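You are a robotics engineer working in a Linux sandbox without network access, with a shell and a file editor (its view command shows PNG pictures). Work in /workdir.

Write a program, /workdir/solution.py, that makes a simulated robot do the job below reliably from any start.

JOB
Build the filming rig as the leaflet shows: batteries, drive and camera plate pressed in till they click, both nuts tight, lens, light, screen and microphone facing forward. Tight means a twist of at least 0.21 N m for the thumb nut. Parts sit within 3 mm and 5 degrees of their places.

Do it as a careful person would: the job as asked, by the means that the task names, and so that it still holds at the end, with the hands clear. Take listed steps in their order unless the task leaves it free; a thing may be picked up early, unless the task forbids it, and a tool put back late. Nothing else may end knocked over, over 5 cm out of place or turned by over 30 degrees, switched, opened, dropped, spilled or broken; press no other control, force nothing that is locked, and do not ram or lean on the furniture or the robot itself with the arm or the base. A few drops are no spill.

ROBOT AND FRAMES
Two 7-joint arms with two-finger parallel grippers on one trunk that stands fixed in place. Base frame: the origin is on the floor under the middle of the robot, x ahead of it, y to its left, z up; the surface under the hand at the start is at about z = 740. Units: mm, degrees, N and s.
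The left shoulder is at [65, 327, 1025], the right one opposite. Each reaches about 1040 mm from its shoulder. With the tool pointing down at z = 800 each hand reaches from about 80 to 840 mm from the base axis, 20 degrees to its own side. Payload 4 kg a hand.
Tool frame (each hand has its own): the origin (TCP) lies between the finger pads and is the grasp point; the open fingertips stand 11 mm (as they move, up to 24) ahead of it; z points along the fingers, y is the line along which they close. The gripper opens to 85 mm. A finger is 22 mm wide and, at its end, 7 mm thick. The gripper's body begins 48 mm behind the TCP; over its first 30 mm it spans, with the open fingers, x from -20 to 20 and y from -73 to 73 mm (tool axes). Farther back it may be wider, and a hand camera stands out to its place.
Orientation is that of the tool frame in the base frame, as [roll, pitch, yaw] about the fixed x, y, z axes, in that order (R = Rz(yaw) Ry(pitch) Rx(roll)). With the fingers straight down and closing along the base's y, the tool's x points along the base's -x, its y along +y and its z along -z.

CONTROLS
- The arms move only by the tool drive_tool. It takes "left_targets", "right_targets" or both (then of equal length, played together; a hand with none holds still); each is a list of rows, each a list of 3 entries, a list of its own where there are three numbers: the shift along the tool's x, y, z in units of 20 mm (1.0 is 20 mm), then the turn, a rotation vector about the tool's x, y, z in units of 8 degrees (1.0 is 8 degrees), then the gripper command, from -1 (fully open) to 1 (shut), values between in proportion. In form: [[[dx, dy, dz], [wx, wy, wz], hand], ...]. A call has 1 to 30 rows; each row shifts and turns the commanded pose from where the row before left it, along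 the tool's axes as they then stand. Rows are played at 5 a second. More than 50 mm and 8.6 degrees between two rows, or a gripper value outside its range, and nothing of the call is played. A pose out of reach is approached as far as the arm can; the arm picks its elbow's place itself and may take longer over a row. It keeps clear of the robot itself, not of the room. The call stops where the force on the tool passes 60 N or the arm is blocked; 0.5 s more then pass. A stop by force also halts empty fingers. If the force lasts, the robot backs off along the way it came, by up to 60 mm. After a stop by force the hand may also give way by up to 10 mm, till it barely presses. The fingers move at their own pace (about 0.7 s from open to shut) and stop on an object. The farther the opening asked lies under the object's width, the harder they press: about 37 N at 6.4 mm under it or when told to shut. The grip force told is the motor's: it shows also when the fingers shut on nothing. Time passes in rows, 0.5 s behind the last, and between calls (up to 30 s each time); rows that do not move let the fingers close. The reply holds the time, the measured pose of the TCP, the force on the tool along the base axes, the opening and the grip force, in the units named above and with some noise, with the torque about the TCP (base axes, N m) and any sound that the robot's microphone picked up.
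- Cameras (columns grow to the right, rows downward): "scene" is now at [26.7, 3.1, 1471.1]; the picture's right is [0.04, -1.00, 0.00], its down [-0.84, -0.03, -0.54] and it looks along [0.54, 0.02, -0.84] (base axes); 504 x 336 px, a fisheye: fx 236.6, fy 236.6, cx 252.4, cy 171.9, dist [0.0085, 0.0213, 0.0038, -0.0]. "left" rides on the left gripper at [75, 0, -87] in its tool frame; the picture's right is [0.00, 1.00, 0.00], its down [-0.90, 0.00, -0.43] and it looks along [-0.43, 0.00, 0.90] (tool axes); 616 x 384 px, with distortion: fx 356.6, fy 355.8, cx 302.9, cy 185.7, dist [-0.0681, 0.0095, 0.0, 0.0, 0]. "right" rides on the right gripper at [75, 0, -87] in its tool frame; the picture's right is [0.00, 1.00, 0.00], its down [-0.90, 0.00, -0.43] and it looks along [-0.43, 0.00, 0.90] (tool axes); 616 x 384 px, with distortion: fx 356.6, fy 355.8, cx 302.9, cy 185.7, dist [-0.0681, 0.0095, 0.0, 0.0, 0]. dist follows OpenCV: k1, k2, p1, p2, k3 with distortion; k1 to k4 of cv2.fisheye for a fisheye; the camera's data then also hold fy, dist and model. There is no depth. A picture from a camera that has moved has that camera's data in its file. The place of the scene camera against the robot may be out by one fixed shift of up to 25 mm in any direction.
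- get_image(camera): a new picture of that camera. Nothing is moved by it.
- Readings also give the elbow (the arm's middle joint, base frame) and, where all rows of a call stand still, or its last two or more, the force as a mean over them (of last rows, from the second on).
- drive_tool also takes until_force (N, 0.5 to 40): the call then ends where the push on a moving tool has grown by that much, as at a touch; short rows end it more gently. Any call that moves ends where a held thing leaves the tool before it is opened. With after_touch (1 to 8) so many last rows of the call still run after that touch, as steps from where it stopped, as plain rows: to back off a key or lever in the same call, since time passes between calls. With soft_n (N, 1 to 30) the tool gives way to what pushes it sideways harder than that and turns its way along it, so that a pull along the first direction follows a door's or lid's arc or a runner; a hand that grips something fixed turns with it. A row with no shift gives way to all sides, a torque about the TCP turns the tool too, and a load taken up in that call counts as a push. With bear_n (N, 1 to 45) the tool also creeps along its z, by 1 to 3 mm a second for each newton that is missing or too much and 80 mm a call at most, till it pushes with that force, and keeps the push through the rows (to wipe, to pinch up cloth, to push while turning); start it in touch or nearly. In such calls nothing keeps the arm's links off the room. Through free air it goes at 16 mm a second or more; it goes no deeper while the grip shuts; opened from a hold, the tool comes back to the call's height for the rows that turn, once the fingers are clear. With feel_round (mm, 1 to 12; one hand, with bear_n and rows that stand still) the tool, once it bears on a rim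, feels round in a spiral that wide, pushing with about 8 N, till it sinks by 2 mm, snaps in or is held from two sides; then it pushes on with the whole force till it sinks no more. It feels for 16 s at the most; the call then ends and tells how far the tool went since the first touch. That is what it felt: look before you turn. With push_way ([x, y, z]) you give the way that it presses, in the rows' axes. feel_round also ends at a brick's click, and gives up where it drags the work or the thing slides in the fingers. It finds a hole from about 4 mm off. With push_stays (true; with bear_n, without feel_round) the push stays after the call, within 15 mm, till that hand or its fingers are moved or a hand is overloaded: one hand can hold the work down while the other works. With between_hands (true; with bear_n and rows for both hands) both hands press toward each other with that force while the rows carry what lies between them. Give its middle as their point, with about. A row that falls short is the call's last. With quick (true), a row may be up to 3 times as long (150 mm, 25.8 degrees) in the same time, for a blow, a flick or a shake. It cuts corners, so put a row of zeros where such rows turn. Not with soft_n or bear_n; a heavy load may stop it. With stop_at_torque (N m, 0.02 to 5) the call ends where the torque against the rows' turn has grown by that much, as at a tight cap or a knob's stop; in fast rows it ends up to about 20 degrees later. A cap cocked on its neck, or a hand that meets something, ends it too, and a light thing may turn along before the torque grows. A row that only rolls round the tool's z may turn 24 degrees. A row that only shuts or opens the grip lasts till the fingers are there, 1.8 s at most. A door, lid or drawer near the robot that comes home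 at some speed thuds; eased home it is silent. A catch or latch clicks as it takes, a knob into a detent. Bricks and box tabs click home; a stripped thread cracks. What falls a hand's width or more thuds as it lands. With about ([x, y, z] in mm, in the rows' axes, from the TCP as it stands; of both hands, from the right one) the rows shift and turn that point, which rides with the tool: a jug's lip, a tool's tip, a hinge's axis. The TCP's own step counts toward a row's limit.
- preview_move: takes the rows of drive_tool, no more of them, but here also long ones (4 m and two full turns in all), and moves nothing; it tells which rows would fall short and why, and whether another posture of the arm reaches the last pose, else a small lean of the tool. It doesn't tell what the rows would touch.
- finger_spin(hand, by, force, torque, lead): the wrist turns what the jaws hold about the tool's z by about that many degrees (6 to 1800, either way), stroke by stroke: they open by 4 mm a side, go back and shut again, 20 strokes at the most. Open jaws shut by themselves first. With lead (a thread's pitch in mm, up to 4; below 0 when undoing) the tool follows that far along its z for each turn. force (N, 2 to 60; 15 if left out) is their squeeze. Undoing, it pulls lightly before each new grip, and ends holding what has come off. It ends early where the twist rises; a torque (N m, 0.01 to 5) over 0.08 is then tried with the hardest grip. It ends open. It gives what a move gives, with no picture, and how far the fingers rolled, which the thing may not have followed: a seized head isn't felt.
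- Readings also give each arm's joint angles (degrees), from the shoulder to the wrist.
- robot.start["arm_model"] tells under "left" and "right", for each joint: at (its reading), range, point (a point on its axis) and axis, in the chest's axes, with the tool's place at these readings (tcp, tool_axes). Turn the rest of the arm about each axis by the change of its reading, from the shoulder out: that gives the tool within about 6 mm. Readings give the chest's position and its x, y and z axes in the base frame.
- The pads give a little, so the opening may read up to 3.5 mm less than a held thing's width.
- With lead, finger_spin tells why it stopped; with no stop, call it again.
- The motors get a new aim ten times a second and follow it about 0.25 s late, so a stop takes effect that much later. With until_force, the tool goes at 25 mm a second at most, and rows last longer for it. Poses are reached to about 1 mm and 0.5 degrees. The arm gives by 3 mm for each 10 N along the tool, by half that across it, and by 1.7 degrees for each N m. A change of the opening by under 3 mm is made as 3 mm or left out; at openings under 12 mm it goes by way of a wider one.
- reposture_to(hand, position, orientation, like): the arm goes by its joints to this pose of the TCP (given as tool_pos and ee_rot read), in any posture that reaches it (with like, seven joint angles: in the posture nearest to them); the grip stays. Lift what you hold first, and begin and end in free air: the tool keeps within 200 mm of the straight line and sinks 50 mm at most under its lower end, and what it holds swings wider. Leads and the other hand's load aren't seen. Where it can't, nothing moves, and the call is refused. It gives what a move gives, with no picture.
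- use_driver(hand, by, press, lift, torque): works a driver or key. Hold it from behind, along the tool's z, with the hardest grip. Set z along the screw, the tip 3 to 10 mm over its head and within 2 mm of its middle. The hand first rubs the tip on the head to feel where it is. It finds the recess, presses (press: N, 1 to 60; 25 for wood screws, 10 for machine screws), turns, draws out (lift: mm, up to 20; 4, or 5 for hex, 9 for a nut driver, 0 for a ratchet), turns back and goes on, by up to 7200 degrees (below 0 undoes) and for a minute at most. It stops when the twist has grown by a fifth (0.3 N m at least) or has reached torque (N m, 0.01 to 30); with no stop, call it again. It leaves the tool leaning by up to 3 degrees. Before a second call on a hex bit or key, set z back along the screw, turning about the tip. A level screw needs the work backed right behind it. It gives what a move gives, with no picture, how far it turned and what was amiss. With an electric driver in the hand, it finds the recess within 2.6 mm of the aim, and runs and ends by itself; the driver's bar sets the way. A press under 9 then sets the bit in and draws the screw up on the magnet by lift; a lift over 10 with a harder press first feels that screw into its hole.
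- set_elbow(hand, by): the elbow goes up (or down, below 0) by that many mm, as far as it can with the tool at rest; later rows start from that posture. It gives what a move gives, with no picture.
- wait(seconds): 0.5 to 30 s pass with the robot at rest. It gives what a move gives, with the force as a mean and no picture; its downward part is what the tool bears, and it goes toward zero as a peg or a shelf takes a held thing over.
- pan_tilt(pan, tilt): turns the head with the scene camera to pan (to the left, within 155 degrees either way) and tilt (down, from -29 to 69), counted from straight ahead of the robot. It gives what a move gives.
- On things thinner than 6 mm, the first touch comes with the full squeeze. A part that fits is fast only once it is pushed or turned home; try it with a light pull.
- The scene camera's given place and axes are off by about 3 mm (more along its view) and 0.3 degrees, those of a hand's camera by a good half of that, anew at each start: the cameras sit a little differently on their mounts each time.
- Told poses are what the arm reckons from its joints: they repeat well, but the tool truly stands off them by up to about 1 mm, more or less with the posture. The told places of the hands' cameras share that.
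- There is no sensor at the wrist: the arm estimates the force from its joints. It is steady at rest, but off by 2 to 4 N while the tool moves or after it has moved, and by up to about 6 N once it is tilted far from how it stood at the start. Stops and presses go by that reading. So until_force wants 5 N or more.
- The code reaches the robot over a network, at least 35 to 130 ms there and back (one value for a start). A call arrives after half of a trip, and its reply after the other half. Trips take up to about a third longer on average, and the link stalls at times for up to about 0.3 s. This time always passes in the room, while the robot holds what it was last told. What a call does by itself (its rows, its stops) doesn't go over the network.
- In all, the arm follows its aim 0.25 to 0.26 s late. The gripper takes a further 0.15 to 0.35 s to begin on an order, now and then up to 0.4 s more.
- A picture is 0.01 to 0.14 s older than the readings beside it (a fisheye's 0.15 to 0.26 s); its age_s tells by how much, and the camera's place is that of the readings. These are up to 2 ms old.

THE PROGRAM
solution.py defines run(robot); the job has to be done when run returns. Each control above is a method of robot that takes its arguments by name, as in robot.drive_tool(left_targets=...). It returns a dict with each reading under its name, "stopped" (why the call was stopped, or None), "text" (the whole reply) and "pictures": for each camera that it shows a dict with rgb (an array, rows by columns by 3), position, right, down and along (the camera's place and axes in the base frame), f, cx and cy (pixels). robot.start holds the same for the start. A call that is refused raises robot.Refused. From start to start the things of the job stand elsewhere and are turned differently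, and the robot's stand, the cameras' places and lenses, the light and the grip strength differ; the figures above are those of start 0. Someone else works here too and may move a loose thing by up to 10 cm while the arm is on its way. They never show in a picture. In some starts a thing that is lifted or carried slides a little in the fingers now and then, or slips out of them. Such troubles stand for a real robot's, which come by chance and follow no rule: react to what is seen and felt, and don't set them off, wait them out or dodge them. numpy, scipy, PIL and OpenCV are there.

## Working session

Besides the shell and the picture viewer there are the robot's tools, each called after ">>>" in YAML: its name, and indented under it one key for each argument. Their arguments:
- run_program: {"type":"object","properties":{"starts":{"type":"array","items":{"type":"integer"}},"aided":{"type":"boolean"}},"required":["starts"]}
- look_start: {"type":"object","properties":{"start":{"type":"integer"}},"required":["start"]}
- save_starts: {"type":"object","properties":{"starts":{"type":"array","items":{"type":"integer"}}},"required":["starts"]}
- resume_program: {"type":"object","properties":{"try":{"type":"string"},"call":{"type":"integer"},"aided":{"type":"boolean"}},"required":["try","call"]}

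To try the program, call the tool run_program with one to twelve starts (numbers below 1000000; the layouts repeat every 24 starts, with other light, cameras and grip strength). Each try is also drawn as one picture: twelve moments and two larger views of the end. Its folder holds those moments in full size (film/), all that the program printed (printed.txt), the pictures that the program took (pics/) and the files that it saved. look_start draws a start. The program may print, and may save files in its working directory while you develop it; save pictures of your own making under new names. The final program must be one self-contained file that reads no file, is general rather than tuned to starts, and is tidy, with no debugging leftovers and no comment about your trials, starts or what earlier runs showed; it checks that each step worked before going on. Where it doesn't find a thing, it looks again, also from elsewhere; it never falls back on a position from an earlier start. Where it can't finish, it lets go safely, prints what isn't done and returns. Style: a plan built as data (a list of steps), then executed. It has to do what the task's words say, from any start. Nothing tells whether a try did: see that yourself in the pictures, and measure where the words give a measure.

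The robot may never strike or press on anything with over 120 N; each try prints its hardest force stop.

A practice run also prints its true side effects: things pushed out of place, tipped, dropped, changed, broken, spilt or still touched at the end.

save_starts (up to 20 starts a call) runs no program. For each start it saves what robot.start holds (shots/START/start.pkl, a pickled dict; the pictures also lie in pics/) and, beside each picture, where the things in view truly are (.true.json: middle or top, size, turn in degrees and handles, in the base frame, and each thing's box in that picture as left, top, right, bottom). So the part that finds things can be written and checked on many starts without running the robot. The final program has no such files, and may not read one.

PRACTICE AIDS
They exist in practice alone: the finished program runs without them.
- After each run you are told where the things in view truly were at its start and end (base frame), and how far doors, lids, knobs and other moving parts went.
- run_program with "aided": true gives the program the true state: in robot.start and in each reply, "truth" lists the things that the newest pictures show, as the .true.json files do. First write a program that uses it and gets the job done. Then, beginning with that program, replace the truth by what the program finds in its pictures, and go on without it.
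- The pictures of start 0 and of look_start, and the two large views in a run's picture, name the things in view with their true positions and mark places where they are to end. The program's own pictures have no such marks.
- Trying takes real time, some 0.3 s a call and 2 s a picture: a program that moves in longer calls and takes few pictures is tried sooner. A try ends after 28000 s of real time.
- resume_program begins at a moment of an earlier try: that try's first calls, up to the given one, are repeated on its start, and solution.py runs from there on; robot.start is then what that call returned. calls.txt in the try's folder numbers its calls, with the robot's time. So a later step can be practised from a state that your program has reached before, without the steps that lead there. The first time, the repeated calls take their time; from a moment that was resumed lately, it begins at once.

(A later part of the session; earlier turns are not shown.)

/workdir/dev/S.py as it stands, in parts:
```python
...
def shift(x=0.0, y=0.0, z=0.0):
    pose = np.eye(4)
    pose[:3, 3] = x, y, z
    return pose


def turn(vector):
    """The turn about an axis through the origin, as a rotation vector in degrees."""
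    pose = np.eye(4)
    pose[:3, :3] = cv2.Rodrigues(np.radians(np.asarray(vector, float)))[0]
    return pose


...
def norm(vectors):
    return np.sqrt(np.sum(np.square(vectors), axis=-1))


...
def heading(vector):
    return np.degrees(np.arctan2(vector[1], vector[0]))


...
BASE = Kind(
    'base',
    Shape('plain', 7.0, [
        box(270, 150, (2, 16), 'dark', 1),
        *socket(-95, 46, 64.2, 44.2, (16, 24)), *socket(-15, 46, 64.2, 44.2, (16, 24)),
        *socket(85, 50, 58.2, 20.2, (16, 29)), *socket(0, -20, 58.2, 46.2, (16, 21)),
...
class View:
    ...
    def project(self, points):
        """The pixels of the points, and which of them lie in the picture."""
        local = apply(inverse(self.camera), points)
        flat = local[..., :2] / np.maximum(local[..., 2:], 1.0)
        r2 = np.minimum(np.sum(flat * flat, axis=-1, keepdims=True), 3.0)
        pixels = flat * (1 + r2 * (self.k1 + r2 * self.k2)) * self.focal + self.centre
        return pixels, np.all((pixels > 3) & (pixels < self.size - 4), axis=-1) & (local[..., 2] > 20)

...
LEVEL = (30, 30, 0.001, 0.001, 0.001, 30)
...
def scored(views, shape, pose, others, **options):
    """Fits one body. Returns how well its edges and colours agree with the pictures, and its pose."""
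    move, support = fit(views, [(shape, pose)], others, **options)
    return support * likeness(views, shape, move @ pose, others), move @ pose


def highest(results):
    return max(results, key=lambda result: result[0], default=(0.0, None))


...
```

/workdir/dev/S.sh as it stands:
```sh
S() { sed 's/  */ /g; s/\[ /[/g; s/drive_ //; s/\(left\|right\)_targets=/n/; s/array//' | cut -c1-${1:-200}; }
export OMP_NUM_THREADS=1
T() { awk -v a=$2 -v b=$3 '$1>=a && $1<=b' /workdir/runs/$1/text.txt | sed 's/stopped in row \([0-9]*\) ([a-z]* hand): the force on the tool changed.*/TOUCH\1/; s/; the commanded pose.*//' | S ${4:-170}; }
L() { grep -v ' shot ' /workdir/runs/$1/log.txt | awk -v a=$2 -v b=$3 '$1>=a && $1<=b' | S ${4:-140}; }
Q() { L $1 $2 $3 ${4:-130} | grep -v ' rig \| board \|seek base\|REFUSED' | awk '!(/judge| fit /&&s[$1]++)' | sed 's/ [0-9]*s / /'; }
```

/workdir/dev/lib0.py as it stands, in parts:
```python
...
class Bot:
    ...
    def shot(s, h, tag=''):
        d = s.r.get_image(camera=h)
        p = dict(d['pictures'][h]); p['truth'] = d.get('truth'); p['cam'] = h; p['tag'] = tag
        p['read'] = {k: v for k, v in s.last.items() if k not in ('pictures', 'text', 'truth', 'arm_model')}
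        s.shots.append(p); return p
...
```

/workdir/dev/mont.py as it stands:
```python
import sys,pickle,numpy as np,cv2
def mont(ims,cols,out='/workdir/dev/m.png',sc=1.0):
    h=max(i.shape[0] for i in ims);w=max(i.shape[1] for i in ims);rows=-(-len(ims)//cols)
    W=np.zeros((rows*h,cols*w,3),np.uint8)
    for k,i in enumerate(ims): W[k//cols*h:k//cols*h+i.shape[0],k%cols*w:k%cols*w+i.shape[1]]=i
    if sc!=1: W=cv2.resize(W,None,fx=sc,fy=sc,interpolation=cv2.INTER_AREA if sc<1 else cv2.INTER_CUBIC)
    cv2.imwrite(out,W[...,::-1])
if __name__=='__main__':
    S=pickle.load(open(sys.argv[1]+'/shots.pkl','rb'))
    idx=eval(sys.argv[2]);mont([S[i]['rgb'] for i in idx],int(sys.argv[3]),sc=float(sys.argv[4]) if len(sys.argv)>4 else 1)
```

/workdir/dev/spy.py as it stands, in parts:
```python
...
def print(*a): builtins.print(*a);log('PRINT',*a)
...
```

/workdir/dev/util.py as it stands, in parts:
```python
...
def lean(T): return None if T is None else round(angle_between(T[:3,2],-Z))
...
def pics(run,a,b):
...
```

View /workdir/dev/m.png

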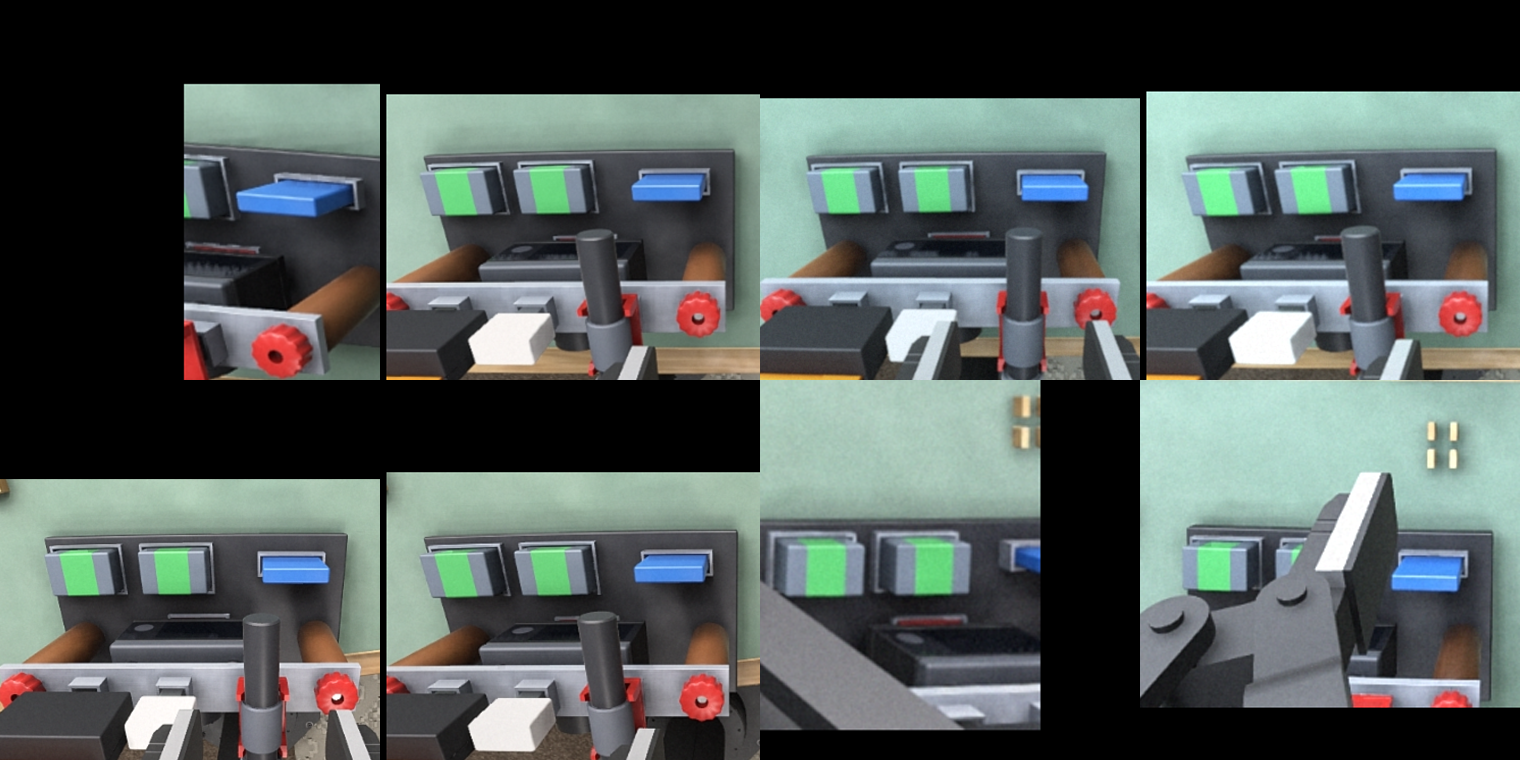

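>>> run_program:
  starts: [156,157,158,159,160,161,162,163,164,165,166,167]

```text
start 156: the program ran to its end; ended at 1433 s after 700 calls; force stops 0; side effects: none; picture: runs/025_start156/film.png
truly, at the start (base frame, mm): rig base middle [551.0, -64.0, 814.0], turned -92.0 degrees; wooden grip middle [719.0, 243.0, 798.0], turned -36.0 degrees; wooden grip middle [675.0, -395.0, 798.0], turned 85.0 degrees; video camera middle [462.0, 350.0, 784.0], turned -143.0 degrees; top bar middle [557.0, -537.0, 755.0], turned -179.0 degrees; video light middle [716.0, -304.0, 784.0], turned -124.0 degrees; warm filter middle [635.0, 306.0, 779.0], turned 1.0 degrees; sound receiver middle [588.0, 152.0, 776.0], turned -66.0 degrees; microphone cradle middle [412.0, -206.0, 770.0], turned -20.0 degrees; microphone middle [513.0, -383.0, 761.0], turned -171.0 degrees; rig battery middle [719.0, 29.0, 761.0], turned -38.0 degrees; thumb nut middle [423.0, -124.0, 755.0], turned 10.0 degrees; rig battery middle [726.0, 115.0, 761.0], turned 27.0 degrees; thumb nut middle [449.0, -369.0, 755.0], turned 92.0 degrees; video drive middle [690.0, -173.0, 778.0], turned 1.0 degrees; camera plate middle [414.0, 138.0, 758.0], turned 113.0 degrees
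truly, at the end (base frame, mm): rig base middle [551.0, -64.0, 814.0], turned -92.0 degrees; wooden grip middle [535.0, 46.0, 814.0], turned 157.0 degrees; wooden grip middle [527.0, -173.0, 814.0], turned -96.0 degrees; video camera middle [513.0, -62.0, 814.0], turned -92.0 degrees; top bar middle [531.0, -63.0, 874.0], turned -92.0 degrees; video light middle [532.0, -3.0, 908.0], turned -92.0 degrees; warm filter middle [526.0, -2.0, 929.0], turned -92.0 degrees; sound receiver middle [530.0, -63.0, 900.0], turned -93.0 degrees; microphone cradle middle [528.0, -122.0, 894.0], turned 88.0 degrees; microphone middle [529.0, -123.0, 912.0], turned 88.0 degrees; rig battery middle [600.0, 29.0, 777.0], turned 88.0 degrees; thumb nut middle [535.0, 47.0, 879.0], turned 26.0 degrees; thumb nut middle [527.0, -173.0, 879.0], turned 176.0 degrees
lay the microphone in its cradle: the microphone is not where it was
The rig is built.

start 157: the program ran to its end; ended at 1554 s after 724 calls; force stops 0; side effects: none; picture: runs/025_start157/film.png
truly, at the start (base frame, mm): rig base middle [487.0, 18.0, 814.0], turned -90.0 degrees; wooden grip middle [621.0, 211.0, 798.0], turned 143.0 degrees; wooden grip middle [494.0, -500.0, 790.0], turned -149.0 degrees; video camera middle [392.0, 339.0, 784.0], turned -9.0 degrees; top bar middle [525.0, -368.0, 766.0], turned 0.0 degrees; video light middle [632.0, -208.0, 784.0], turned 28.0 degrees; warm filter middle [589.0, 407.0, 779.0], turned 0.0 degrees; sound receiver middle [683.0, 176.0, 776.0], turned 105.0 degrees; microphone cradle middle [358.0, 61.0, 770.0], turned -131.0 degrees; microphone middle [365.0, -228.0, 761.0], turned 22.0 degrees; rig battery middle [650.0, 308.0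, 761.0], turned 77.0 degrees; thumb nut middle [497.0, 315.0, 755.0], turned 25.0 degrees; rig battery middle [600.0, 25.0, 761.0], turned -96.0 degrees; thumb nut middle [614.0, -141.0, 755.0], turned 172.0 degrees; video drive middle [637.0, -73.0, 778.0], turned 0.0 degrees; camera plate middle [367.0, 238.0, 758.0], turned -118.0 degrees
truly, at the end (base frame, mm): rig base middle [487.0, 18.0, 814.0], turned -90.0 degrees; wooden grip middle [468.0, 128.0, 814.0], turned 178.0 degrees; wooden grip middle [467.0, -92.0, 814.0], turned -165.0 degrees; video camera middle [450.0, 17.0, 814.0], turned -90.0 degrees; top bar middle [467.0, 18.0, 874.0], turned 90.0 degrees; video light middle [467.0, 78.0, 908.0], turned -90.0 degrees; warm filter middle [459.0, 78.0, 929.0], turned -90.0 degrees; sound receiver middle [467.0, 18.0, 900.0], turned -90.0 degrees; microphone cradle middle [467.0, -42.0, 894.0], turned 90.0 degrees; microphone middle [467.0, -41.0, 912.0], turned -90.0 degrees; rig battery middle [534.0, 112.0, 777.0], turned -90.0 degrees; thumb nut middle [468.0, 128.0, 879.0], turned 76.0 degrees; rig battery middle [533.0, 32.0, 777.0], turned -90.0 degrees; thumb nut middle [467.0, -92.0, 879.0], turned -164.0 degrees
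press in the right battery: stopped in row 8 (left hand): the held thing left the tool; the commanded pose is now the measured one
The rig is built.

start 158: the program ran to its end; ended at 1437 s after 683 calls; force stops 0; side effects: none; picture: runs/025_start158/film.png
truly, at the start (base frame, mm): rig base middle [585.0, -90.0, 814.0], turned -90.0 degrees; wooden grip middle [756.0, 154.0, 798.0], turned -24.0 degrees; wooden grip middle [744.0, -263.0, 798.0], turned -33.0 degrees; video camera middle [558.0, 299.0, 784.0], turned 92.0 degrees; top bar middle [625.0, -475.0, 766.0], turned 0.0 degrees; video light middle [779.0, -415.0, 784.0], turned 28.0 degrees; warm filter middle [685.0, 300.0, 779.0], turned 0.0 degrees; sound receiver middle [633.0, 108.0, 776.0], turned -25.0 degrees; microphone cradle middle [472.0, -233.0, 770.0], turned 156.0 degrees; microphone middle [572.0, -343.0, 761.0], turned -89.0 degrees; rig battery middle [697.0, 235.0, 761.0], turned -96.0 degrees; thumb nut middle [528.0, 115.0, 755.0], turned 38.0 degrees; rig battery middle [770.0, -77.0, 761.0], turned 46.0 degrees; thumb nut middle [445.0, -351.0, 752.0], turned 179.0 degrees; video drive middle [735.0, -180.0, 778.0], turned 0.0 degrees; camera plate middle [460.0, 206.0, 758.0], turned 37.0 degrees
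truly, at the end (base frame, mm): rig base middle [585.0, -90.0, 814.0], turned -90.0 degrees; wooden grip middle [565.0, 20.0, 814.0], turned -53.0 degrees; wooden grip middle [565.0, -200.0, 814.0], turned 118.0 degrees; video camera middle [548.0, -89.0, 814.0], turned -90.0 degrees; top bar middle [565.0, -90.0, 874.0], turned 90.0 degrees; video light middle [564.0, -30.0, 908.0], turned -90.0 degrees; warm filter middle [557.0, -30.0, 929.0], turned 90.0 degrees; sound receiver middle [565.0, -90.0, 900.0], turned -90.0 degrees; microphone cradle middle [565.0, -149.0, 894.0], turned -90.0 degrees; microphone middle [566.0, -149.0, 912.0], turned -90.0 degrees; rig battery middle [631.0, 5.0, 777.0], turned 90.0 degrees; thumb nut middle [565.0, 20.0, 879.0], turned 127.0 degrees; thumb nut middle [565.0, -200.0, 879.0], turned 57.0 degrees; video drive middle [635.0, -175.0, 794.0], turned -90.0 degrees
The rig is built.

start 159: the program ran to its end; ended at 1789 s after 876 calls; force stops 0; side effects: none; picture: runs/025_start159/film.png
truly, at the start (base frame, mm): rig base middle [554.0, -73.0, 814.0], turned 92.0 degrees; wooden grip middle [752.0, 159.0, 798.0], turned 95.0 degrees; wooden grip middle [792.0, -317.0, 798.0], turned -164.0 degrees; video camera middle [528.0, 216.0, 784.0], turned 11.0 degrees; top bar middle [635.0, -483.0, 766.0], turned 1.0 degrees; video light middle [716.0, -359.0, 784.0], turned -64.0 degrees; warm filter middle [688.0, 292.0, 779.0], turned 1.0 degrees; sound receiver middle [790.0, 107.0, 776.0], turned 24.0 degrees; microphone cradle middle [472.0, -410.0, 770.0], turned 45.0 degrees; microphone middle [605.0, -398.0, 766.0], turned -89.0 degrees; rig battery middle [767.0, 250.0, 761.0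], turned 48.0 degrees; thumb nut middle [487.0, 306.0, 755.0], turned 121.0 degrees; rig battery middle [672.0, -2.0, 761.0], turned 60.0 degrees; thumb nut middle [465.0, -339.0, 755.0], turned 59.0 degrees; video drive middle [743.0, -187.0, 778.0], turned 1.0 degrees; camera plate middle [461.0, 113.0, 758.0], turned 112.0 degrees
truly, at the end (base frame, mm): rig base middle [554.0, -73.0, 814.0], turned 92.0 degrees; wooden grip middle [571.0, 38.0, 814.0], turned 48.0 degrees; wooden grip middle [577.0, -183.0, 814.0], turned -119.0 degrees; video camera middle [592.0, -71.0, 814.0], turned 91.0 degrees; top bar middle [574.0, -72.0, 874.0], turned 91.0 degrees; video light middle [577.0, -132.0, 908.0], turned 93.0 degrees; warm filter middle [584.0, -131.0, 929.0], turned -87.0 degrees; sound receiver middle [574.0, -72.0, 900.0], turned 91.0 degrees; microphone cradle middle [573.0, -12.0, 894.0], turned 92.0 degrees; microphone middle [572.0, -12.0, 912.0], turned 93.0 degrees; rig battery middle [509.0, -89.0, 777.0], turned -88.0 degrees; thumb nut middle [571.0, 38.0, 879.0], turned -165.0 degrees; rig battery middle [511.0, -169.0, 777.0], turned -88.0 degrees; thumb nut middle [577.0, -182.0, 879.0], turned 118.0 degrees; video drive middle [502.0, 11.0, 794.0], turned 92.0 degrees
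press in the left battery: the battery is not where it was
slide the left grip on: stopped (right hand): the held thing left the tool; the commanded pose is now the measured one
tighten the right thumb nut: stopped (left hand): the held thing left the tool; the commanded pose is now the measured one
The rig is built.

start 160: the program ran to its end; ended at 1614 s after 776 calls; force stops 0; side effects: none; picture: runs/025_start160/film.png
truly, at the start (base frame, mm): rig base middle [535.0, -90.0, 814.0], turned -90.0 degrees; wooden grip middle [649.0, 180.0, 798.0], turned 140.0 degrees; wooden grip middle [742.0, -437.0, 798.0], turned -118.0 degrees; video camera middle [485.0, 258.0, 784.0], turned 36.0 degrees; top bar middle [602.0, -536.0, 758.0], turned -58.0 degrees; video light middle [635.0, -280.0, 784.0], turned 75.0 degrees; warm filter middle [635.0, 300.0, 779.0], turned 0.0 degrees; sound receiver middle [595.0, 157.0, 776.0], turned -179.0 degrees; microphone cradle middle [448.0, -465.0, 770.0], turned 120.0 degrees; microphone middle [545.0, -390.0, 766.0], turned -90.0 degrees; rig battery middle [723.0, -130.0, 761.0], turned -20.0 degrees; thumb nut middle [406.0, -28.0, 755.0], turned -104.0 degrees; rig battery middle [708.0, 61.0, 761.0], turned 62.0 degrees; thumb nut middle [398.0, -376.0, 752.0], turned 30.0 degrees; video drive middle [685.0, -180.0, 778.0], turned 0.0 degrees; camera plate middle [530.0, 101.0, 758.0], turned -179.0 degrees
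truly, at the end (base frame, mm): rig base middle [535.0, -90.0, 814.0], turned -90.0 degrees; wooden grip middle [515.0, 19.0, 814.0], turned 106.0 degrees; wooden grip middle [515.0, -199.0, 814.0], turned -38.0 degrees; video camera middle [496.0, -89.0, 814.0], turned -91.0 degrees; top bar middle [515.0, -90.0, 874.0], turned 90.0 degrees; video light middle [515.0, -30.0, 908.0], turned -90.0 degrees; warm filter middle [507.0, -30.0, 929.0], turned -90.0 degrees; sound receiver middle [515.0, -89.0, 900.0], turned -90.0 degrees; microphone middle [516.0, -149.0, 912.0], turned -90.0 degrees; rig battery middle [581.0, -75.0, 777.0], turned 91.0 degrees; thumb nut middle [515.0, 20.0, 879.0], turned -92.0 degrees; thumb nut middle [515.0, -200.0, 879.0], turned -36.0 degrees; video drive middle [585.0, -175.0, 794.0], turned -90.0 degrees
press in the drive: the drive keeps sliding in the fingers
The rig is built.

start 161: the program ran to its end; ended at 1484 s after 704 calls; force stops 0; side effects: none; picture: runs/025_start161/film.png
truly, at the start (base frame, mm): rig base middle [435.0, -40.0, 814.0], turned -90.0 degrees; wooden grip middle [584.0, 303.0, 798.0], turned -35.0 degrees; wooden grip middle [554.0, -335.0, 798.0], turned 62.0 degrees; video camera middle [430.0, 349.0, 784.0], turned 79.0 degrees; top bar middle [475.0, -425.0, 766.0], turned 0.0 degrees; video light middle [617.0, -284.0, 784.0], turned -88.0 degrees; warm filter middle [535.0, 350.0, 779.0], turned 0.0 degrees; sound receiver middle [591.0, 50.0, 776.0], turned -130.0 degrees; microphone cradle middle [313.0, -59.0, 770.0], turned 76.0 degrees; microphone middle [381.0, -339.0, 761.0], turned -125.0 degrees; rig battery middle [593.0, 155.0, 761.0], turned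 -27.0 degrees; thumb nut middle [306.0, 155.0, 755.0], turned -114.0 degrees; rig battery middle [599.0, -50.0, 761.0], turned -145.0 degrees; thumb nut middle [330.0, -139.0, 755.0], turned 73.0 degrees; video drive middle [585.0, -130.0, 778.0], turned 0.0 degrees; camera plate middle [461.0, 223.0, 758.0], turned 146.0 degrees
truly, at the end (base frame, mm): rig base middle [435.0, -40.0, 814.0], turned -90.0 degrees; wooden grip middle [415.0, 70.0, 814.0], turned 39.0 degrees; wooden grip middle [415.0, -151.0, 814.0], turned 122.0 degrees; video camera middle [397.0, -40.0, 814.0], turned -90.0 degrees; top bar middle [415.0, -39.0, 874.0], turned 90.0 degrees; video light middle [415.0, 21.0, 908.0], turned -90.0 degrees; warm filter middle [407.0, 21.0, 929.0], turned -90.0 degrees; sound receiver middle [415.0, -39.0, 900.0], turned -90.0 degrees; microphone cradle middle [415.0, -99.0, 894.0], turned -90.0 degrees; microphone middle [416.0, -99.0, 912.0], turned -90.0 degrees; rig battery middle [481.0, 55.0, 777.0], turned 90.0 degrees; thumb nut middle [415.0, 70.0, 879.0], turned -58.0 degrees; rig battery middle [481.0, -25.0, 777.0], turned -90.0 degrees; thumb nut middle [415.0, -150.0, 879.0], turned -108.0 degrees; video drive middle [485.0, -125.0, 794.0], turned 90.0 degrees
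press in the camera plate: the fingers did not close on the camera plate
The rig is built.

start 162: the program ran to its end; ended at 2025 s after 942 calls; force stops 0; side effects: none; picture: runs/025_start162/film.png
truly, at the start (base frame, mm): rig base middle [481.0, 67.0, 814.0], turned -89.0 degrees; wooden grip middle [675.0, 387.0, 798.0], turned -98.0 degrees; wooden grip middle [602.0, -215.0, 798.0], turned 2.0 degrees; video camera middle [410.0, 458.0, 784.0], turned 91.0 degrees; top bar middle [466.0, -358.0, 763.0], turned 2.0 degrees; video light middle [627.0, -112.0, 784.0], turned 90.0 degrees; warm filter middle [571.0, 460.0, 779.0], turned 1.0 degrees; sound receiver middle [595.0, 366.0, 776.0], turned -96.0 degrees; microphone cradle middle [403.0, -164.0, 770.0], turned 3.0 degrees; microphone middle [499.0, -232.0, 766.0], turned -89.0 degrees; rig battery middle [674.0, 303.0, 761.0], turned -112.0 degrees; thumb nut middle [419.0, 237.0, 755.0], turned 27.0 degrees; rig battery middle [685.0, -71.0, 761.0], turned -93.0 degrees; thumb nut middle [344.0, 196.0, 754.0], turned 63.0 degrees; video drive middle [633.0, -19.0, 778.0], turned 1.0 degrees; camera plate middle [457.0, 319.0, 758.0], turned -112.0 degrees
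truly, at the end (base frame, mm): rig base middle [481.0, 67.0, 814.0], turned -88.0 degrees; wooden grip middle [457.0, 177.0, 814.0], turned 129.0 degrees; wooden grip middle [464.0, -43.0, 814.0], turned -57.0 degrees; video camera middle [443.0, 67.0, 814.0], turned -88.0 degrees; top bar middle [461.0, 67.0, 874.0], turned -88.0 degrees; video light middle [458.0, 127.0, 908.0], turned -89.0 degrees; warm filter middle [451.0, 126.0, 929.0], turned -89.0 degrees; sound receiver middle [460.0, 67.0, 900.0], turned -89.0 degrees; microphone cradle middle [462.0, 7.0, 894.0], turned 92.0 degrees; microphone middle [463.0, 8.0, 912.0], turned -88.0 degrees; rig battery middle [524.0, 163.0, 777.0], turned -88.0 degrees; thumb nut middle [458.0, 177.0, 879.0], turned -59.0 degrees; rig battery middle [526.0, 84.0, 777.0], turned 92.0 degrees; thumb nut middle [464.0, -43.0, 879.0], turned 91.0 degrees; video drive middle [533.0, -16.0, 794.0], turned -88.0 degrees
press in the right battery: stopped in row 5 (right hand): the held thing left the tool; the commanded pose is now the measured one
slide the filter into the light: stopped in row 4 (left hand): the held thing left the tool; the commanded pose is now the measured one
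slide the filter into the light: the filter is not where it was
The rig is built.

start 163: the program ran to its end; ended at 1512 s after 670 calls; force stops 0; side effects: none; picture: runs/025_start163/film.png
truly, at the start (base frame, mm): rig base middle [586.0, -80.0, 814.0], turned -90.0 degrees; wooden grip middle [773.0, 225.0, 798.0], turned 84.0 degrees; wooden grip middle [729.0, -335.0, 798.0], turned -44.0 degrees; video camera middle [574.0, 273.0, 784.0], turned -111.0 degrees; top bar middle [629.0, -512.0, 761.0], turned -139.0 degrees; video light middle [725.0, -252.0, 784.0], turned 133.0 degrees; warm filter middle [684.0, 311.0, 779.0], turned 0.0 degrees; sound receiver middle [687.0, 176.0, 776.0], turned 178.0 degrees; microphone cradle middle [462.0, -230.0, 770.0], turned 176.0 degrees; microphone middle [597.0, -380.0, 766.0], turned -90.0 degrees; rig battery middle [711.0, -29.0, 761.0], turned 14.0 degrees; thumb nut middle [484.0, 166.0, 755.0], turned -59.0 degrees; rig battery middle [706.0, -97.0, 761.0], turned 162.0 degrees; thumb nut middle [445.0, 18.0, 752.0], turned -163.0 degrees; video drive middle [736.0, -169.0, 778.0], turned 0.0 degrees; camera plate middle [568.0, 110.0, 758.0], turned 118.0 degrees
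truly, at the end (base frame, mm): rig base middle [586.0, -80.0, 814.0], turned -90.0 degrees; wooden grip middle [566.0, 31.0, 814.0], turned -36.0 degrees; wooden grip middle [567.0, -190.0, 814.0], turned 136.0 degrees; video camera middle [549.0, -80.0, 814.0], turned -90.0 degrees; top bar middle [567.0, -80.0, 874.0], turned -90.0 degrees; video light middle [565.0, -20.0, 908.0], turned -90.0 degrees; warm filter middle [558.0, -20.0, 929.0], turned 90.0 degrees; sound receiver middle [566.0, -79.0, 900.0], turned -89.0 degrees; microphone cradle middle [566.0, -139.0, 894.0], turned -90.0 degrees; microphone middle [566.0, -140.0, 912.0], turned -89.0 degrees; rig battery middle [632.0, 16.0, 777.0], turned 90.0 degrees; thumb nut middle [566.0, 30.0, 879.0], turned 31.0 degrees; thumb nut middle [567.0, -190.0, 879.0], turned -61.0 degrees; video drive middle [637.0, -164.0, 794.0], turned -90.0 degrees
The rig is built.

start 164: the program ran to its end; ended at 1428 s after 658 calls; force stops 0; side effects: none; picture: runs/025_start164/film.png
truly, at the start (base frame, mm): rig base middle [380.0, -28.0, 814.0], turned -91.0 degrees; wooden grip middle [585.0, 1.0, 798.0], turned -139.0 degrees; wooden grip middle [552.0, -373.0, 798.0], turned 96.0 degrees; video camera middle [358.0, 323.0, 784.0], turned -97.0 degrees; top bar middle [448.0, -475.0, 759.0], turned -12.0 degrees; video light middle [573.0, -264.0, 784.0], turned -120.0 degrees; warm filter middle [484.0, 361.0, 779.0], turned -1.0 degrees; sound receiver middle [537.0, 226.0, 776.0], turned -113.0 degrees; microphone cradle middle [389.0, -210.0, 770.0], turned -81.0 degrees; microphone middle [288.0, -340.0, 761.0], turned -78.0 degrees; rig battery middle [461.0,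 272.0, 761.0], turned 53.0 degrees; thumb nut middle [267.0, 276.0, 755.0], turned -140.0 degrees; rig battery middle [531.0, 76.0, 761.0], turned 165.0 degrees; thumb nut middle [258.0, -16.0, 755.0], turned 48.0 degrees; video drive middle [529.0, -120.0, 778.0], turned -1.0 degrees; camera plate middle [384.0, 221.0, 758.0], turned 33.0 degrees
truly, at the end (base frame, mm): rig base middle [381.0, -28.0, 814.0], turned -91.0 degrees; wooden grip middle [362.0, 82.0, 814.0], turned -5.0 degrees; wooden grip middle [359.0, -138.0, 814.0], turned -89.0 degrees; video camera middle [343.0, -28.0, 814.0], turned -90.0 degrees; top bar middle [361.0, -28.0, 874.0], turned 89.0 degrees; video light middle [361.0, 32.0, 908.0], turned -91.0 degrees; warm filter middle [354.0, 32.0, 929.0], turned -91.0 degrees; sound receiver middle [362.0, -28.0, 900.0], turned -91.0 degrees; microphone cradle middle [361.0, -88.0, 894.0], turned -91.0 degrees; microphone middle [361.0, -88.0, 912.0], turned -91.0 degrees; rig battery middle [428.0, 66.0, 777.0], turned -91.0 degrees; thumb nut middle [362.0, 82.0, 879.0], turned -26.0 degrees; rig battery middle [427.0, -14.0, 777.0], turned 90.0 degrees; thumb nut middle [359.0, -138.0, 879.0], turned 18.0 degrees; video drive middle [430.0, -114.0, 794.0], turned 89.0 degrees
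The rig is built.

start 165: the program ran to its end; ended at 1391 s after 666 calls; force stops 0; side effects: none; picture: runs/025_start165/film.png
truly, at the start (base frame, mm): rig base middle [413.0, -124.0, 814.0], turned 59.0 degrees; wooden grip middle [619.0, -14.0, 798.0], turned -43.0 degrees; wooden grip middle [639.0, -316.0, 798.0], turned -61.0 degrees; video camera middle [332.0, 293.0, 784.0], turned -107.0 degrees; top bar middle [419.0, -515.0, 766.0], turned -167.0 degrees; video light middle [589.0, -378.0, 784.0], turned -87.0 degrees; warm filter middle [531.0, 275.0, 779.0], turned 1.0 degrees; sound receiver middle [516.0, 135.0, 776.0], turned -44.0 degrees; microphone cradle middle [459.0, -333.0, 770.0], turned -40.0 degrees; microphone middle [452.0, -416.0, 766.0], turned -89.0 degrees; rig battery middle [608.0, 95.0, 761.0], turned -25.0 degrees; thumb nut middle [358.0, 119.0, 755.0], turned 104.0 degrees; rig battery middle [591.0, -102.0, 761.0], turned 74.0 degrees; thumb nut middle [343.0, -393.0, 755.0], turned 38.0 degrees; video drive middle [588.0, -204.0, 778.0], turned 1.0 degrees; camera plate middle [438.0, 104.0, 758.0], turned 9.0 degrees
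truly, at the end (base frame, mm): rig base middle [412.0, -124.0, 814.0], turned 58.0 degrees; wooden grip middle [487.0, -40.0, 814.0], turned 134.0 degrees; wooden grip middle [370.0, -228.0, 814.0], turned 102.0 degrees; video camera middle [444.0, -144.0, 814.0], turned 58.0 degrees; top bar middle [430.0, -134.0, 874.0], turned -122.0 degrees; video light middle [399.0, -186.0, 908.0], turned 59.0 degrees; warm filter middle [405.0, -189.0, 929.0], turned -121.0 degrees; sound receiver middle [430.0, -134.0, 900.0], turned 58.0 degrees; microphone cradle middle [462.0, -83.0, 894.0], turned 58.0 degrees; microphone middle [462.0, -82.0, 912.0], turned 58.0 degrees; rig battery middle [365.0, -112.0, 777.0], turned -121.0 degrees; thumb nut middle [487.0, -41.0, 879.0], turned 160.0 degrees; rig battery middle [323.0, -180.0, 777.0], turned -122.0 degrees; thumb nut middle [371.0, -228.0, 879.0], turned -160.0 degrees; video drive middle [415.0, -25.0, 794.0], turned -122.0 degrees
The rig is built.

start 166: the program ran to its end; ended at 1713 s after 740 calls; force stops 0; side effects: none; picture: runs/025_start166/film.png
truly, at the start (base frame, mm): rig base middle [485.0, 10.0, 814.0], turned -90.0 degrees; wooden grip middle [666.0, 355.0, 798.0], turned 127.0 degrees; wooden grip middle [579.0, -290.0, 798.0], turned -20.0 degrees; video camera middle [424.0, 435.0, 784.0], turned 138.0 degrees; top bar middle [525.0, -375.0, 766.0], turned 0.0 degrees; video light middle [667.0, -240.0, 784.0], turned 173.0 degrees; warm filter middle [585.0, 400.0, 779.0], turned 0.0 degrees; sound receiver middle [588.0, 290.0, 776.0], turned -179.0 degrees; microphone cradle middle [550.0, -451.0, 757.0], turned 174.0 degrees; microphone middle [484.0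, -226.0, 761.0], turned 138.0 degrees; rig battery middle [635.0, 167.0, 761.0], turned -27.0 degrees; thumb nut middle [346.0, -21.0, 752.0], turned 5.0 degrees; rig battery middle [605.0, 48.0, 761.0], turned 44.0 degrees; thumb nut middle [389.0, -167.0, 755.0], turned 30.0 degrees; video drive middle [635.0, -80.0, 778.0], turned 0.0 degrees; camera plate middle [460.0, 307.0, 758.0], turned 58.0 degrees
truly, at the end (base frame, mm): rig base middle [481.0, -7.0, 814.0], turned -90.0 degrees; wooden grip middle [461.0, 103.0, 814.0], turned -25.0 degrees; wooden grip middle [461.0, -117.0, 814.0], turned -35.0 degrees; video camera middle [443.0, -6.0, 814.0], turned -90.0 degrees; top bar middle [461.0, -7.0, 874.0], turned 90.0 degrees; video light middle [460.0, 53.0, 908.0], turned -89.0 degrees; warm filter middle [453.0, 53.0, 929.0], turned -89.0 degrees; sound receiver middle [461.0, -6.0, 900.0], turned -90.0 degrees; microphone cradle middle [461.0, -66.0, 894.0], turned 90.0 degrees; microphone middle [460.0, -66.0, 912.0], turned -90.0 degrees; rig battery middle [527.0, 88.0, 777.0], turned 90.0 degrees; thumb nut middle [460.0, -117.0, 879.0], turned 123.0 degrees; rig battery middle [527.0, 8.0, 777.0], turned 90.0 degrees; thumb nut middle [461.0, 103.0, 879.0], turned 80.0 degrees; video drive middle [531.0, -92.0, 794.0], turned 90.0 degrees; camera plate middle [461.0, -7.0, 775.0], turned -90.0 degrees
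tighten the right thumb nut: it turns too hard, or the strokes slip, at about 0.30 N m
The rig is built.

start 167: the program ran to its end; ended at 1582 s after 755 calls; force stops 0; side effects: none; picture: runs/025_start167/film.png
truly, at the start (base frame, mm): rig base middle [591.0, 43.0, 814.0], turned -91.0 degrees; wooden grip middle [796.0, 95.0, 798.0], turned 98.0 degrees; wooden grip middle [761.0, -152.0, 798.0], turned 133.0 degrees; video camera middle [505.0, 424.0, 784.0], turned 46.0 degrees; top bar middle [633.0, -389.0, 761.0], turned 150.0 degrees; video light middle [772.0, -246.0, 784.0], turned 107.0 degrees; warm filter middle [695.0, 432.0, 779.0], turned -1.0 degrees; sound receiver middle [740.0, 391.0, 776.0], turned -31.0 degrees; microphone cradle middle [633.0, -132.0, 770.0], turned -99.0 degrees; microphone middle [599.0, -257.0, 766.0], turned -91.0 degrees; rig battery middle [772.0, 37.0, 761.0], turned -179.0 degrees; thumb nut middle [454.0, 299.0, 752.0], turned 111.0 degrees; rig battery middle [651.0, 379.0, 761.0], turned -81.0 degrees; thumb nut middle [475.0, 136.0, 755.0], turned 95.0 degrees; video drive middle [740.0, -48.0, 778.0], turned -1.0 degrees; camera plate middle [467.0, 198.0, 758.0], turned 10.0 degrees
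truly, at the end (base frame, mm): rig base middle [592.0, 43.0, 814.0], turned -91.0 degrees; wooden grip middle [570.0, -67.0, 814.0], turned 7.0 degrees; wooden grip middle [573.0, 154.0, 814.0], turned 148.0 degrees; video camera middle [553.0, 43.0, 814.0], turned -91.0 degrees; top bar middle [571.0, 43.0, 874.0], turned -91.0 degrees; video light middle [571.0, 103.0, 908.0], turned -91.0 degrees; warm filter middle [564.0, 103.0, 929.0], turned 89.0 degrees; sound receiver middle [572.0, 43.0, 900.0], turned -91.0 degrees; microphone cradle middle [570.0, -17.0, 894.0], turned -91.0 degrees; microphone middle [571.0, -17.0, 912.0], turned -91.0 degrees; thumb nut middle [570.0, -67.0, 879.0], turned -132.0 degrees; rig battery middle [639.0, 137.0, 777.0], turned -91.0 degrees; thumb nut middle [573.0, 153.0, 879.0], turned -33.0 degrees; video drive middle [641.0, -43.0, 794.0], turned -91.0 degrees
press in the right battery: the battery is not seen in its place
The rig is built.
```

```bash
cd /workdir/dev; cat > t.py <<'EOF'
from util import *
V=pics('025_start156',590,2000);ims=[]
for v in V: print(v.shot['n'],v.shot['cam'][0],v.tool[:3,3].round(),round(heading(v.tool[:,0])),end=' | ')
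for v in V[-24:]:
    im=cv2.resize(v.rgb,None,fx=.42,fy=.42,interpolation=cv2.INTER_AREA);cv2.putText(im,str(v.shot['n']),(5,18),0,.6,(255,0,0),2);ims.append(im)
mont(ims,6)
EOF
python3 t.py
```

```text
590 r [ 389. -273. 1016.] -20 | 594 r [ 412. -207.  851.] -20 | 599 r [ 412. -207.  785.] -20 | 605 r [ 528. -123. 1027.] 87 | 608 r [ 528. -124.  942.] 88 | 615 r [ 528. -124.  969.] 88 | 618 r [ 458. -121. 1016.] 88 | 624 l [ 633.  376. 1016.] 1 | 628 l [635. 307. 875.] 1 | 633 l [635. 306. 810.] 1 | 638 l [ 525.   -3. 1054.] -92 | 641 l [ 525.   -3. 1028.] -92 | 648 l [ 525.   -3. 1029.] -92 | 651 l [ 455.    0. 1038.] -92 | 657 r [ 464. -365. 1033.] -81 | 661 r [ 508. -346.  839.] -81 | 666 l [ 380.  520. 1200.] 90 | 668 r [ 380. -521. 1201.] -90 | 671 l [ 411.  414. 1095.] 0 | 674 l [ 412.  233. 1094.] 0 | 677 l [ 414.   54. 1095.] 0 | 680 l [ 684.   56. 1095.] 0 | 683 l [ 682.  236. 1095.] 0 | 686 l [ 680.  417. 1095.] 0 | 690 r [ 421. -586. 1095.] 0 | 693 r [ 419. -407. 1096.] 0 | 696 r [ 417. -227. 1095.] 0 | 699 r [ 687. -224. 1095.] 0 | 702 r [ 689. -404. 1095.] 0 | 705 r [ 692. -584. 1095.] 0 | 710 r [ 437. -375. 1031.] -72 | 714 r [ 503. -353.  838.] -72 | 719 r [ 504. -353.  774.] -73 | 724 r [ 529. -122. 1034.] -3 | 727 r [ 529. -122.  961.] -3 | 744 r [ 575. -125. 1013.] -3 | 747 r [ 572. -195. 1031.] -3 | 
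```

View /workdir/dev/m.png

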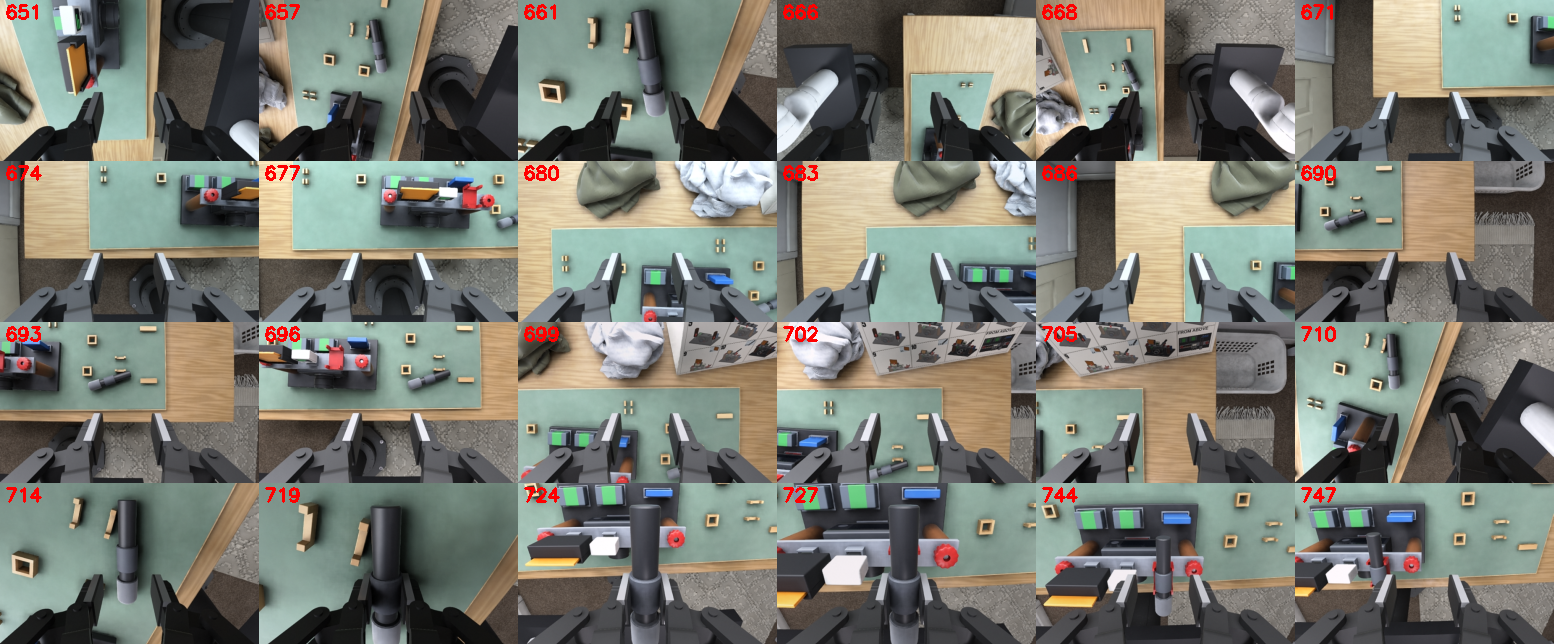

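```bash
cd /workdir/dev; grep -h "judge microphone\|seek microphone" ../runs/0*/log.txt | grep -o "yaw [-0-9.]* tilt [0-9.]*/[0-9.]*" | awk '{split($4,a,"/"); y=$2<0?-$2:$2; print "yawerr", int(y/90+.5)*90, "truetilt", int(a[2]/30+.5)*30}' | sort | uniq -c; cat > t.py <<'EOF'
from util import *
ims=[pics('025_start156',n,n)[0].rgb for n in (744,747)]
V=pics('025_start166',380,640);P=[v for v in V if norm(v.tool[:2,3]-[463,-108])<25 and v.tool[2,3]<905]
for v in P: print(v.shot['n'],v.tool[:3,3],round(heading(v.tool[:,0])),lean(v.tool))
small=[]
for v in P[:8]:
    im=cv2.resize(v.rgb,None,fx=.5,fy=.5,interpolation=cv2.INTER_AREA);cv2.putText(im,str(v.shot['n']),(5,18),0,.6,(255,0,0),2);small.append(im)
small+=[small[0]*0]*(8-len(small))
cv2.imwrite('m.png',np.vstack([np.hstack(ims),np.hstack(small[:4]),np.hstack(small[4:])])[...,::-1])
EOF
python3 t.py; grep -n finger_spin ../runs/025_start166/calls.txt | cut -d: -f2 | tr '\n' ';'
```

```text
    324 yawerr 0 truetilt 0
      6 yawerr 0 truetilt 30
      6 yawerr 0 truetilt 60
      4 yawerr 0 truetilt 90
482 [463.64 -99.99 902.99] -115 1
487 [ 463.7  -100.    904.08] 175 0
494 [463.79 -99.94 901.65] 175 1
549 [ 459.94 -117.    900.06] -45 0
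556 [ 460.18 -117.76  900.5 ] -46 1
372 677.0 s finger_spin;377 739.4 s finger_spin;382 801.8 s finger_spin;386 829.4 s finger_spin;391 854.5 s finger_spin;432 956.8 s finger_spin;436 1020.7 s finger_spin;442 1084.0 s finger_spin;446 1153.1 s finger_spin;495 1271.6 s finger_spin;501 1286.8 s finger_spin;
```

View /workdir/dev/m.png

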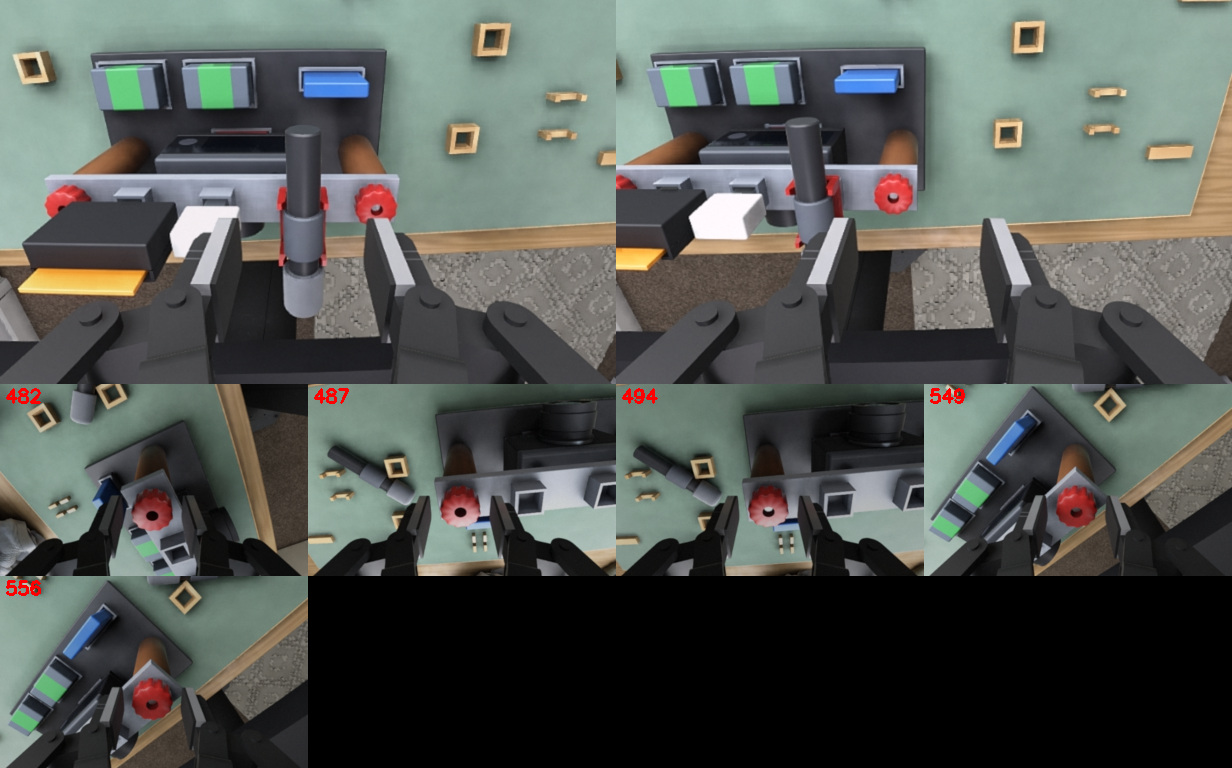

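```bash
cd /workdir/dev; source S.sh; grep -H "too hard" ../runs/*/text.txt | sed 's/.*runs.//; s/screw_down>spin//' | S 260 | head -8; awk '$1>=444&&$1<=456' ../runs/025_start166/calls.txt | tr '\n' ';'; cat > t.py <<'EOF'
from util import *
V=pics('025_start166',494,560);ims=[]
P=shift(485,10,748)@turn(-90*Z)
for v in V:
    if v.project(np.array([485,10,760.]))[1]:
        s,Q=highest([scored([v],BASE.shape,shift(*d)@P,[],freedom=LEVEL) for d in ((0,0,0),(-4,-17,0))]);print(v.shot['n'],round(s,2),Q[:2,3].round(),round(heading(Q[:,0]),1))
EOF
python3 t.py; ls ../runs/025_start166/film | tr '\n' ' '
```

```text
015_start63/text.txt:438 973.1 r finger by=180 force=20 torque=0.8 lead=1.25 [577.1 -182. 901. ] [-180. 0.4 -153.7] F [-1.7 1.9 -0.4] w 42.7 Tz -0.03 [37 41 38 81 -26 66 -149] it turns too hard, or the strokes slip, at about 0.73 N m fingers rolled: 139.0 83
444 1084.8 s get_image;445 1085.6 s drive_tool;446 1153.1 s finger_spin;447 1153.8 s drive_tool;448 1155.0 s drive_tool;449 1161.5 s reposture_to;450 1162.3 s drive_tool;451 1162.3 s get_image;452 1163.1 s drive_tool;453 1163.2 s get_image;454 1169.6 s reposture_to;455 1170.4 s drive_tool;456 1170.4 s get_image;494 0.15 [485.  11.] -89.9
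502 0.23 [481.  -9.] -90.2
504 0.19 [479.  -4.] -89.5
510 0.26 [481.  -7.] -90.0
513 0.26 [482.  -7.] -89.9
516 0.26 [480.  -8.] -89.5
519 0.33 [482.  -7.] -90.0
529 0.23 [480.  -7.] -89.7
532 0.21 [480.  -8.] -89.7
535 0.21 [480.  -9.] -89.9
539 0.31 [480.  -9.] -89.9
549 0.19 [481.  -7.] -90.5
556 0.19 [481.  -7.] -90.4
560 0.2 [481.  -7.] -90.4
00_0s.png 01_41s.png 02_86s.png 03_180s.png 04_262s.png 05_366s.png 06_509s.png 07_739s.png 08_1021s.png 09_1287s.png 10_1505s.png 11_1713s.png 
```

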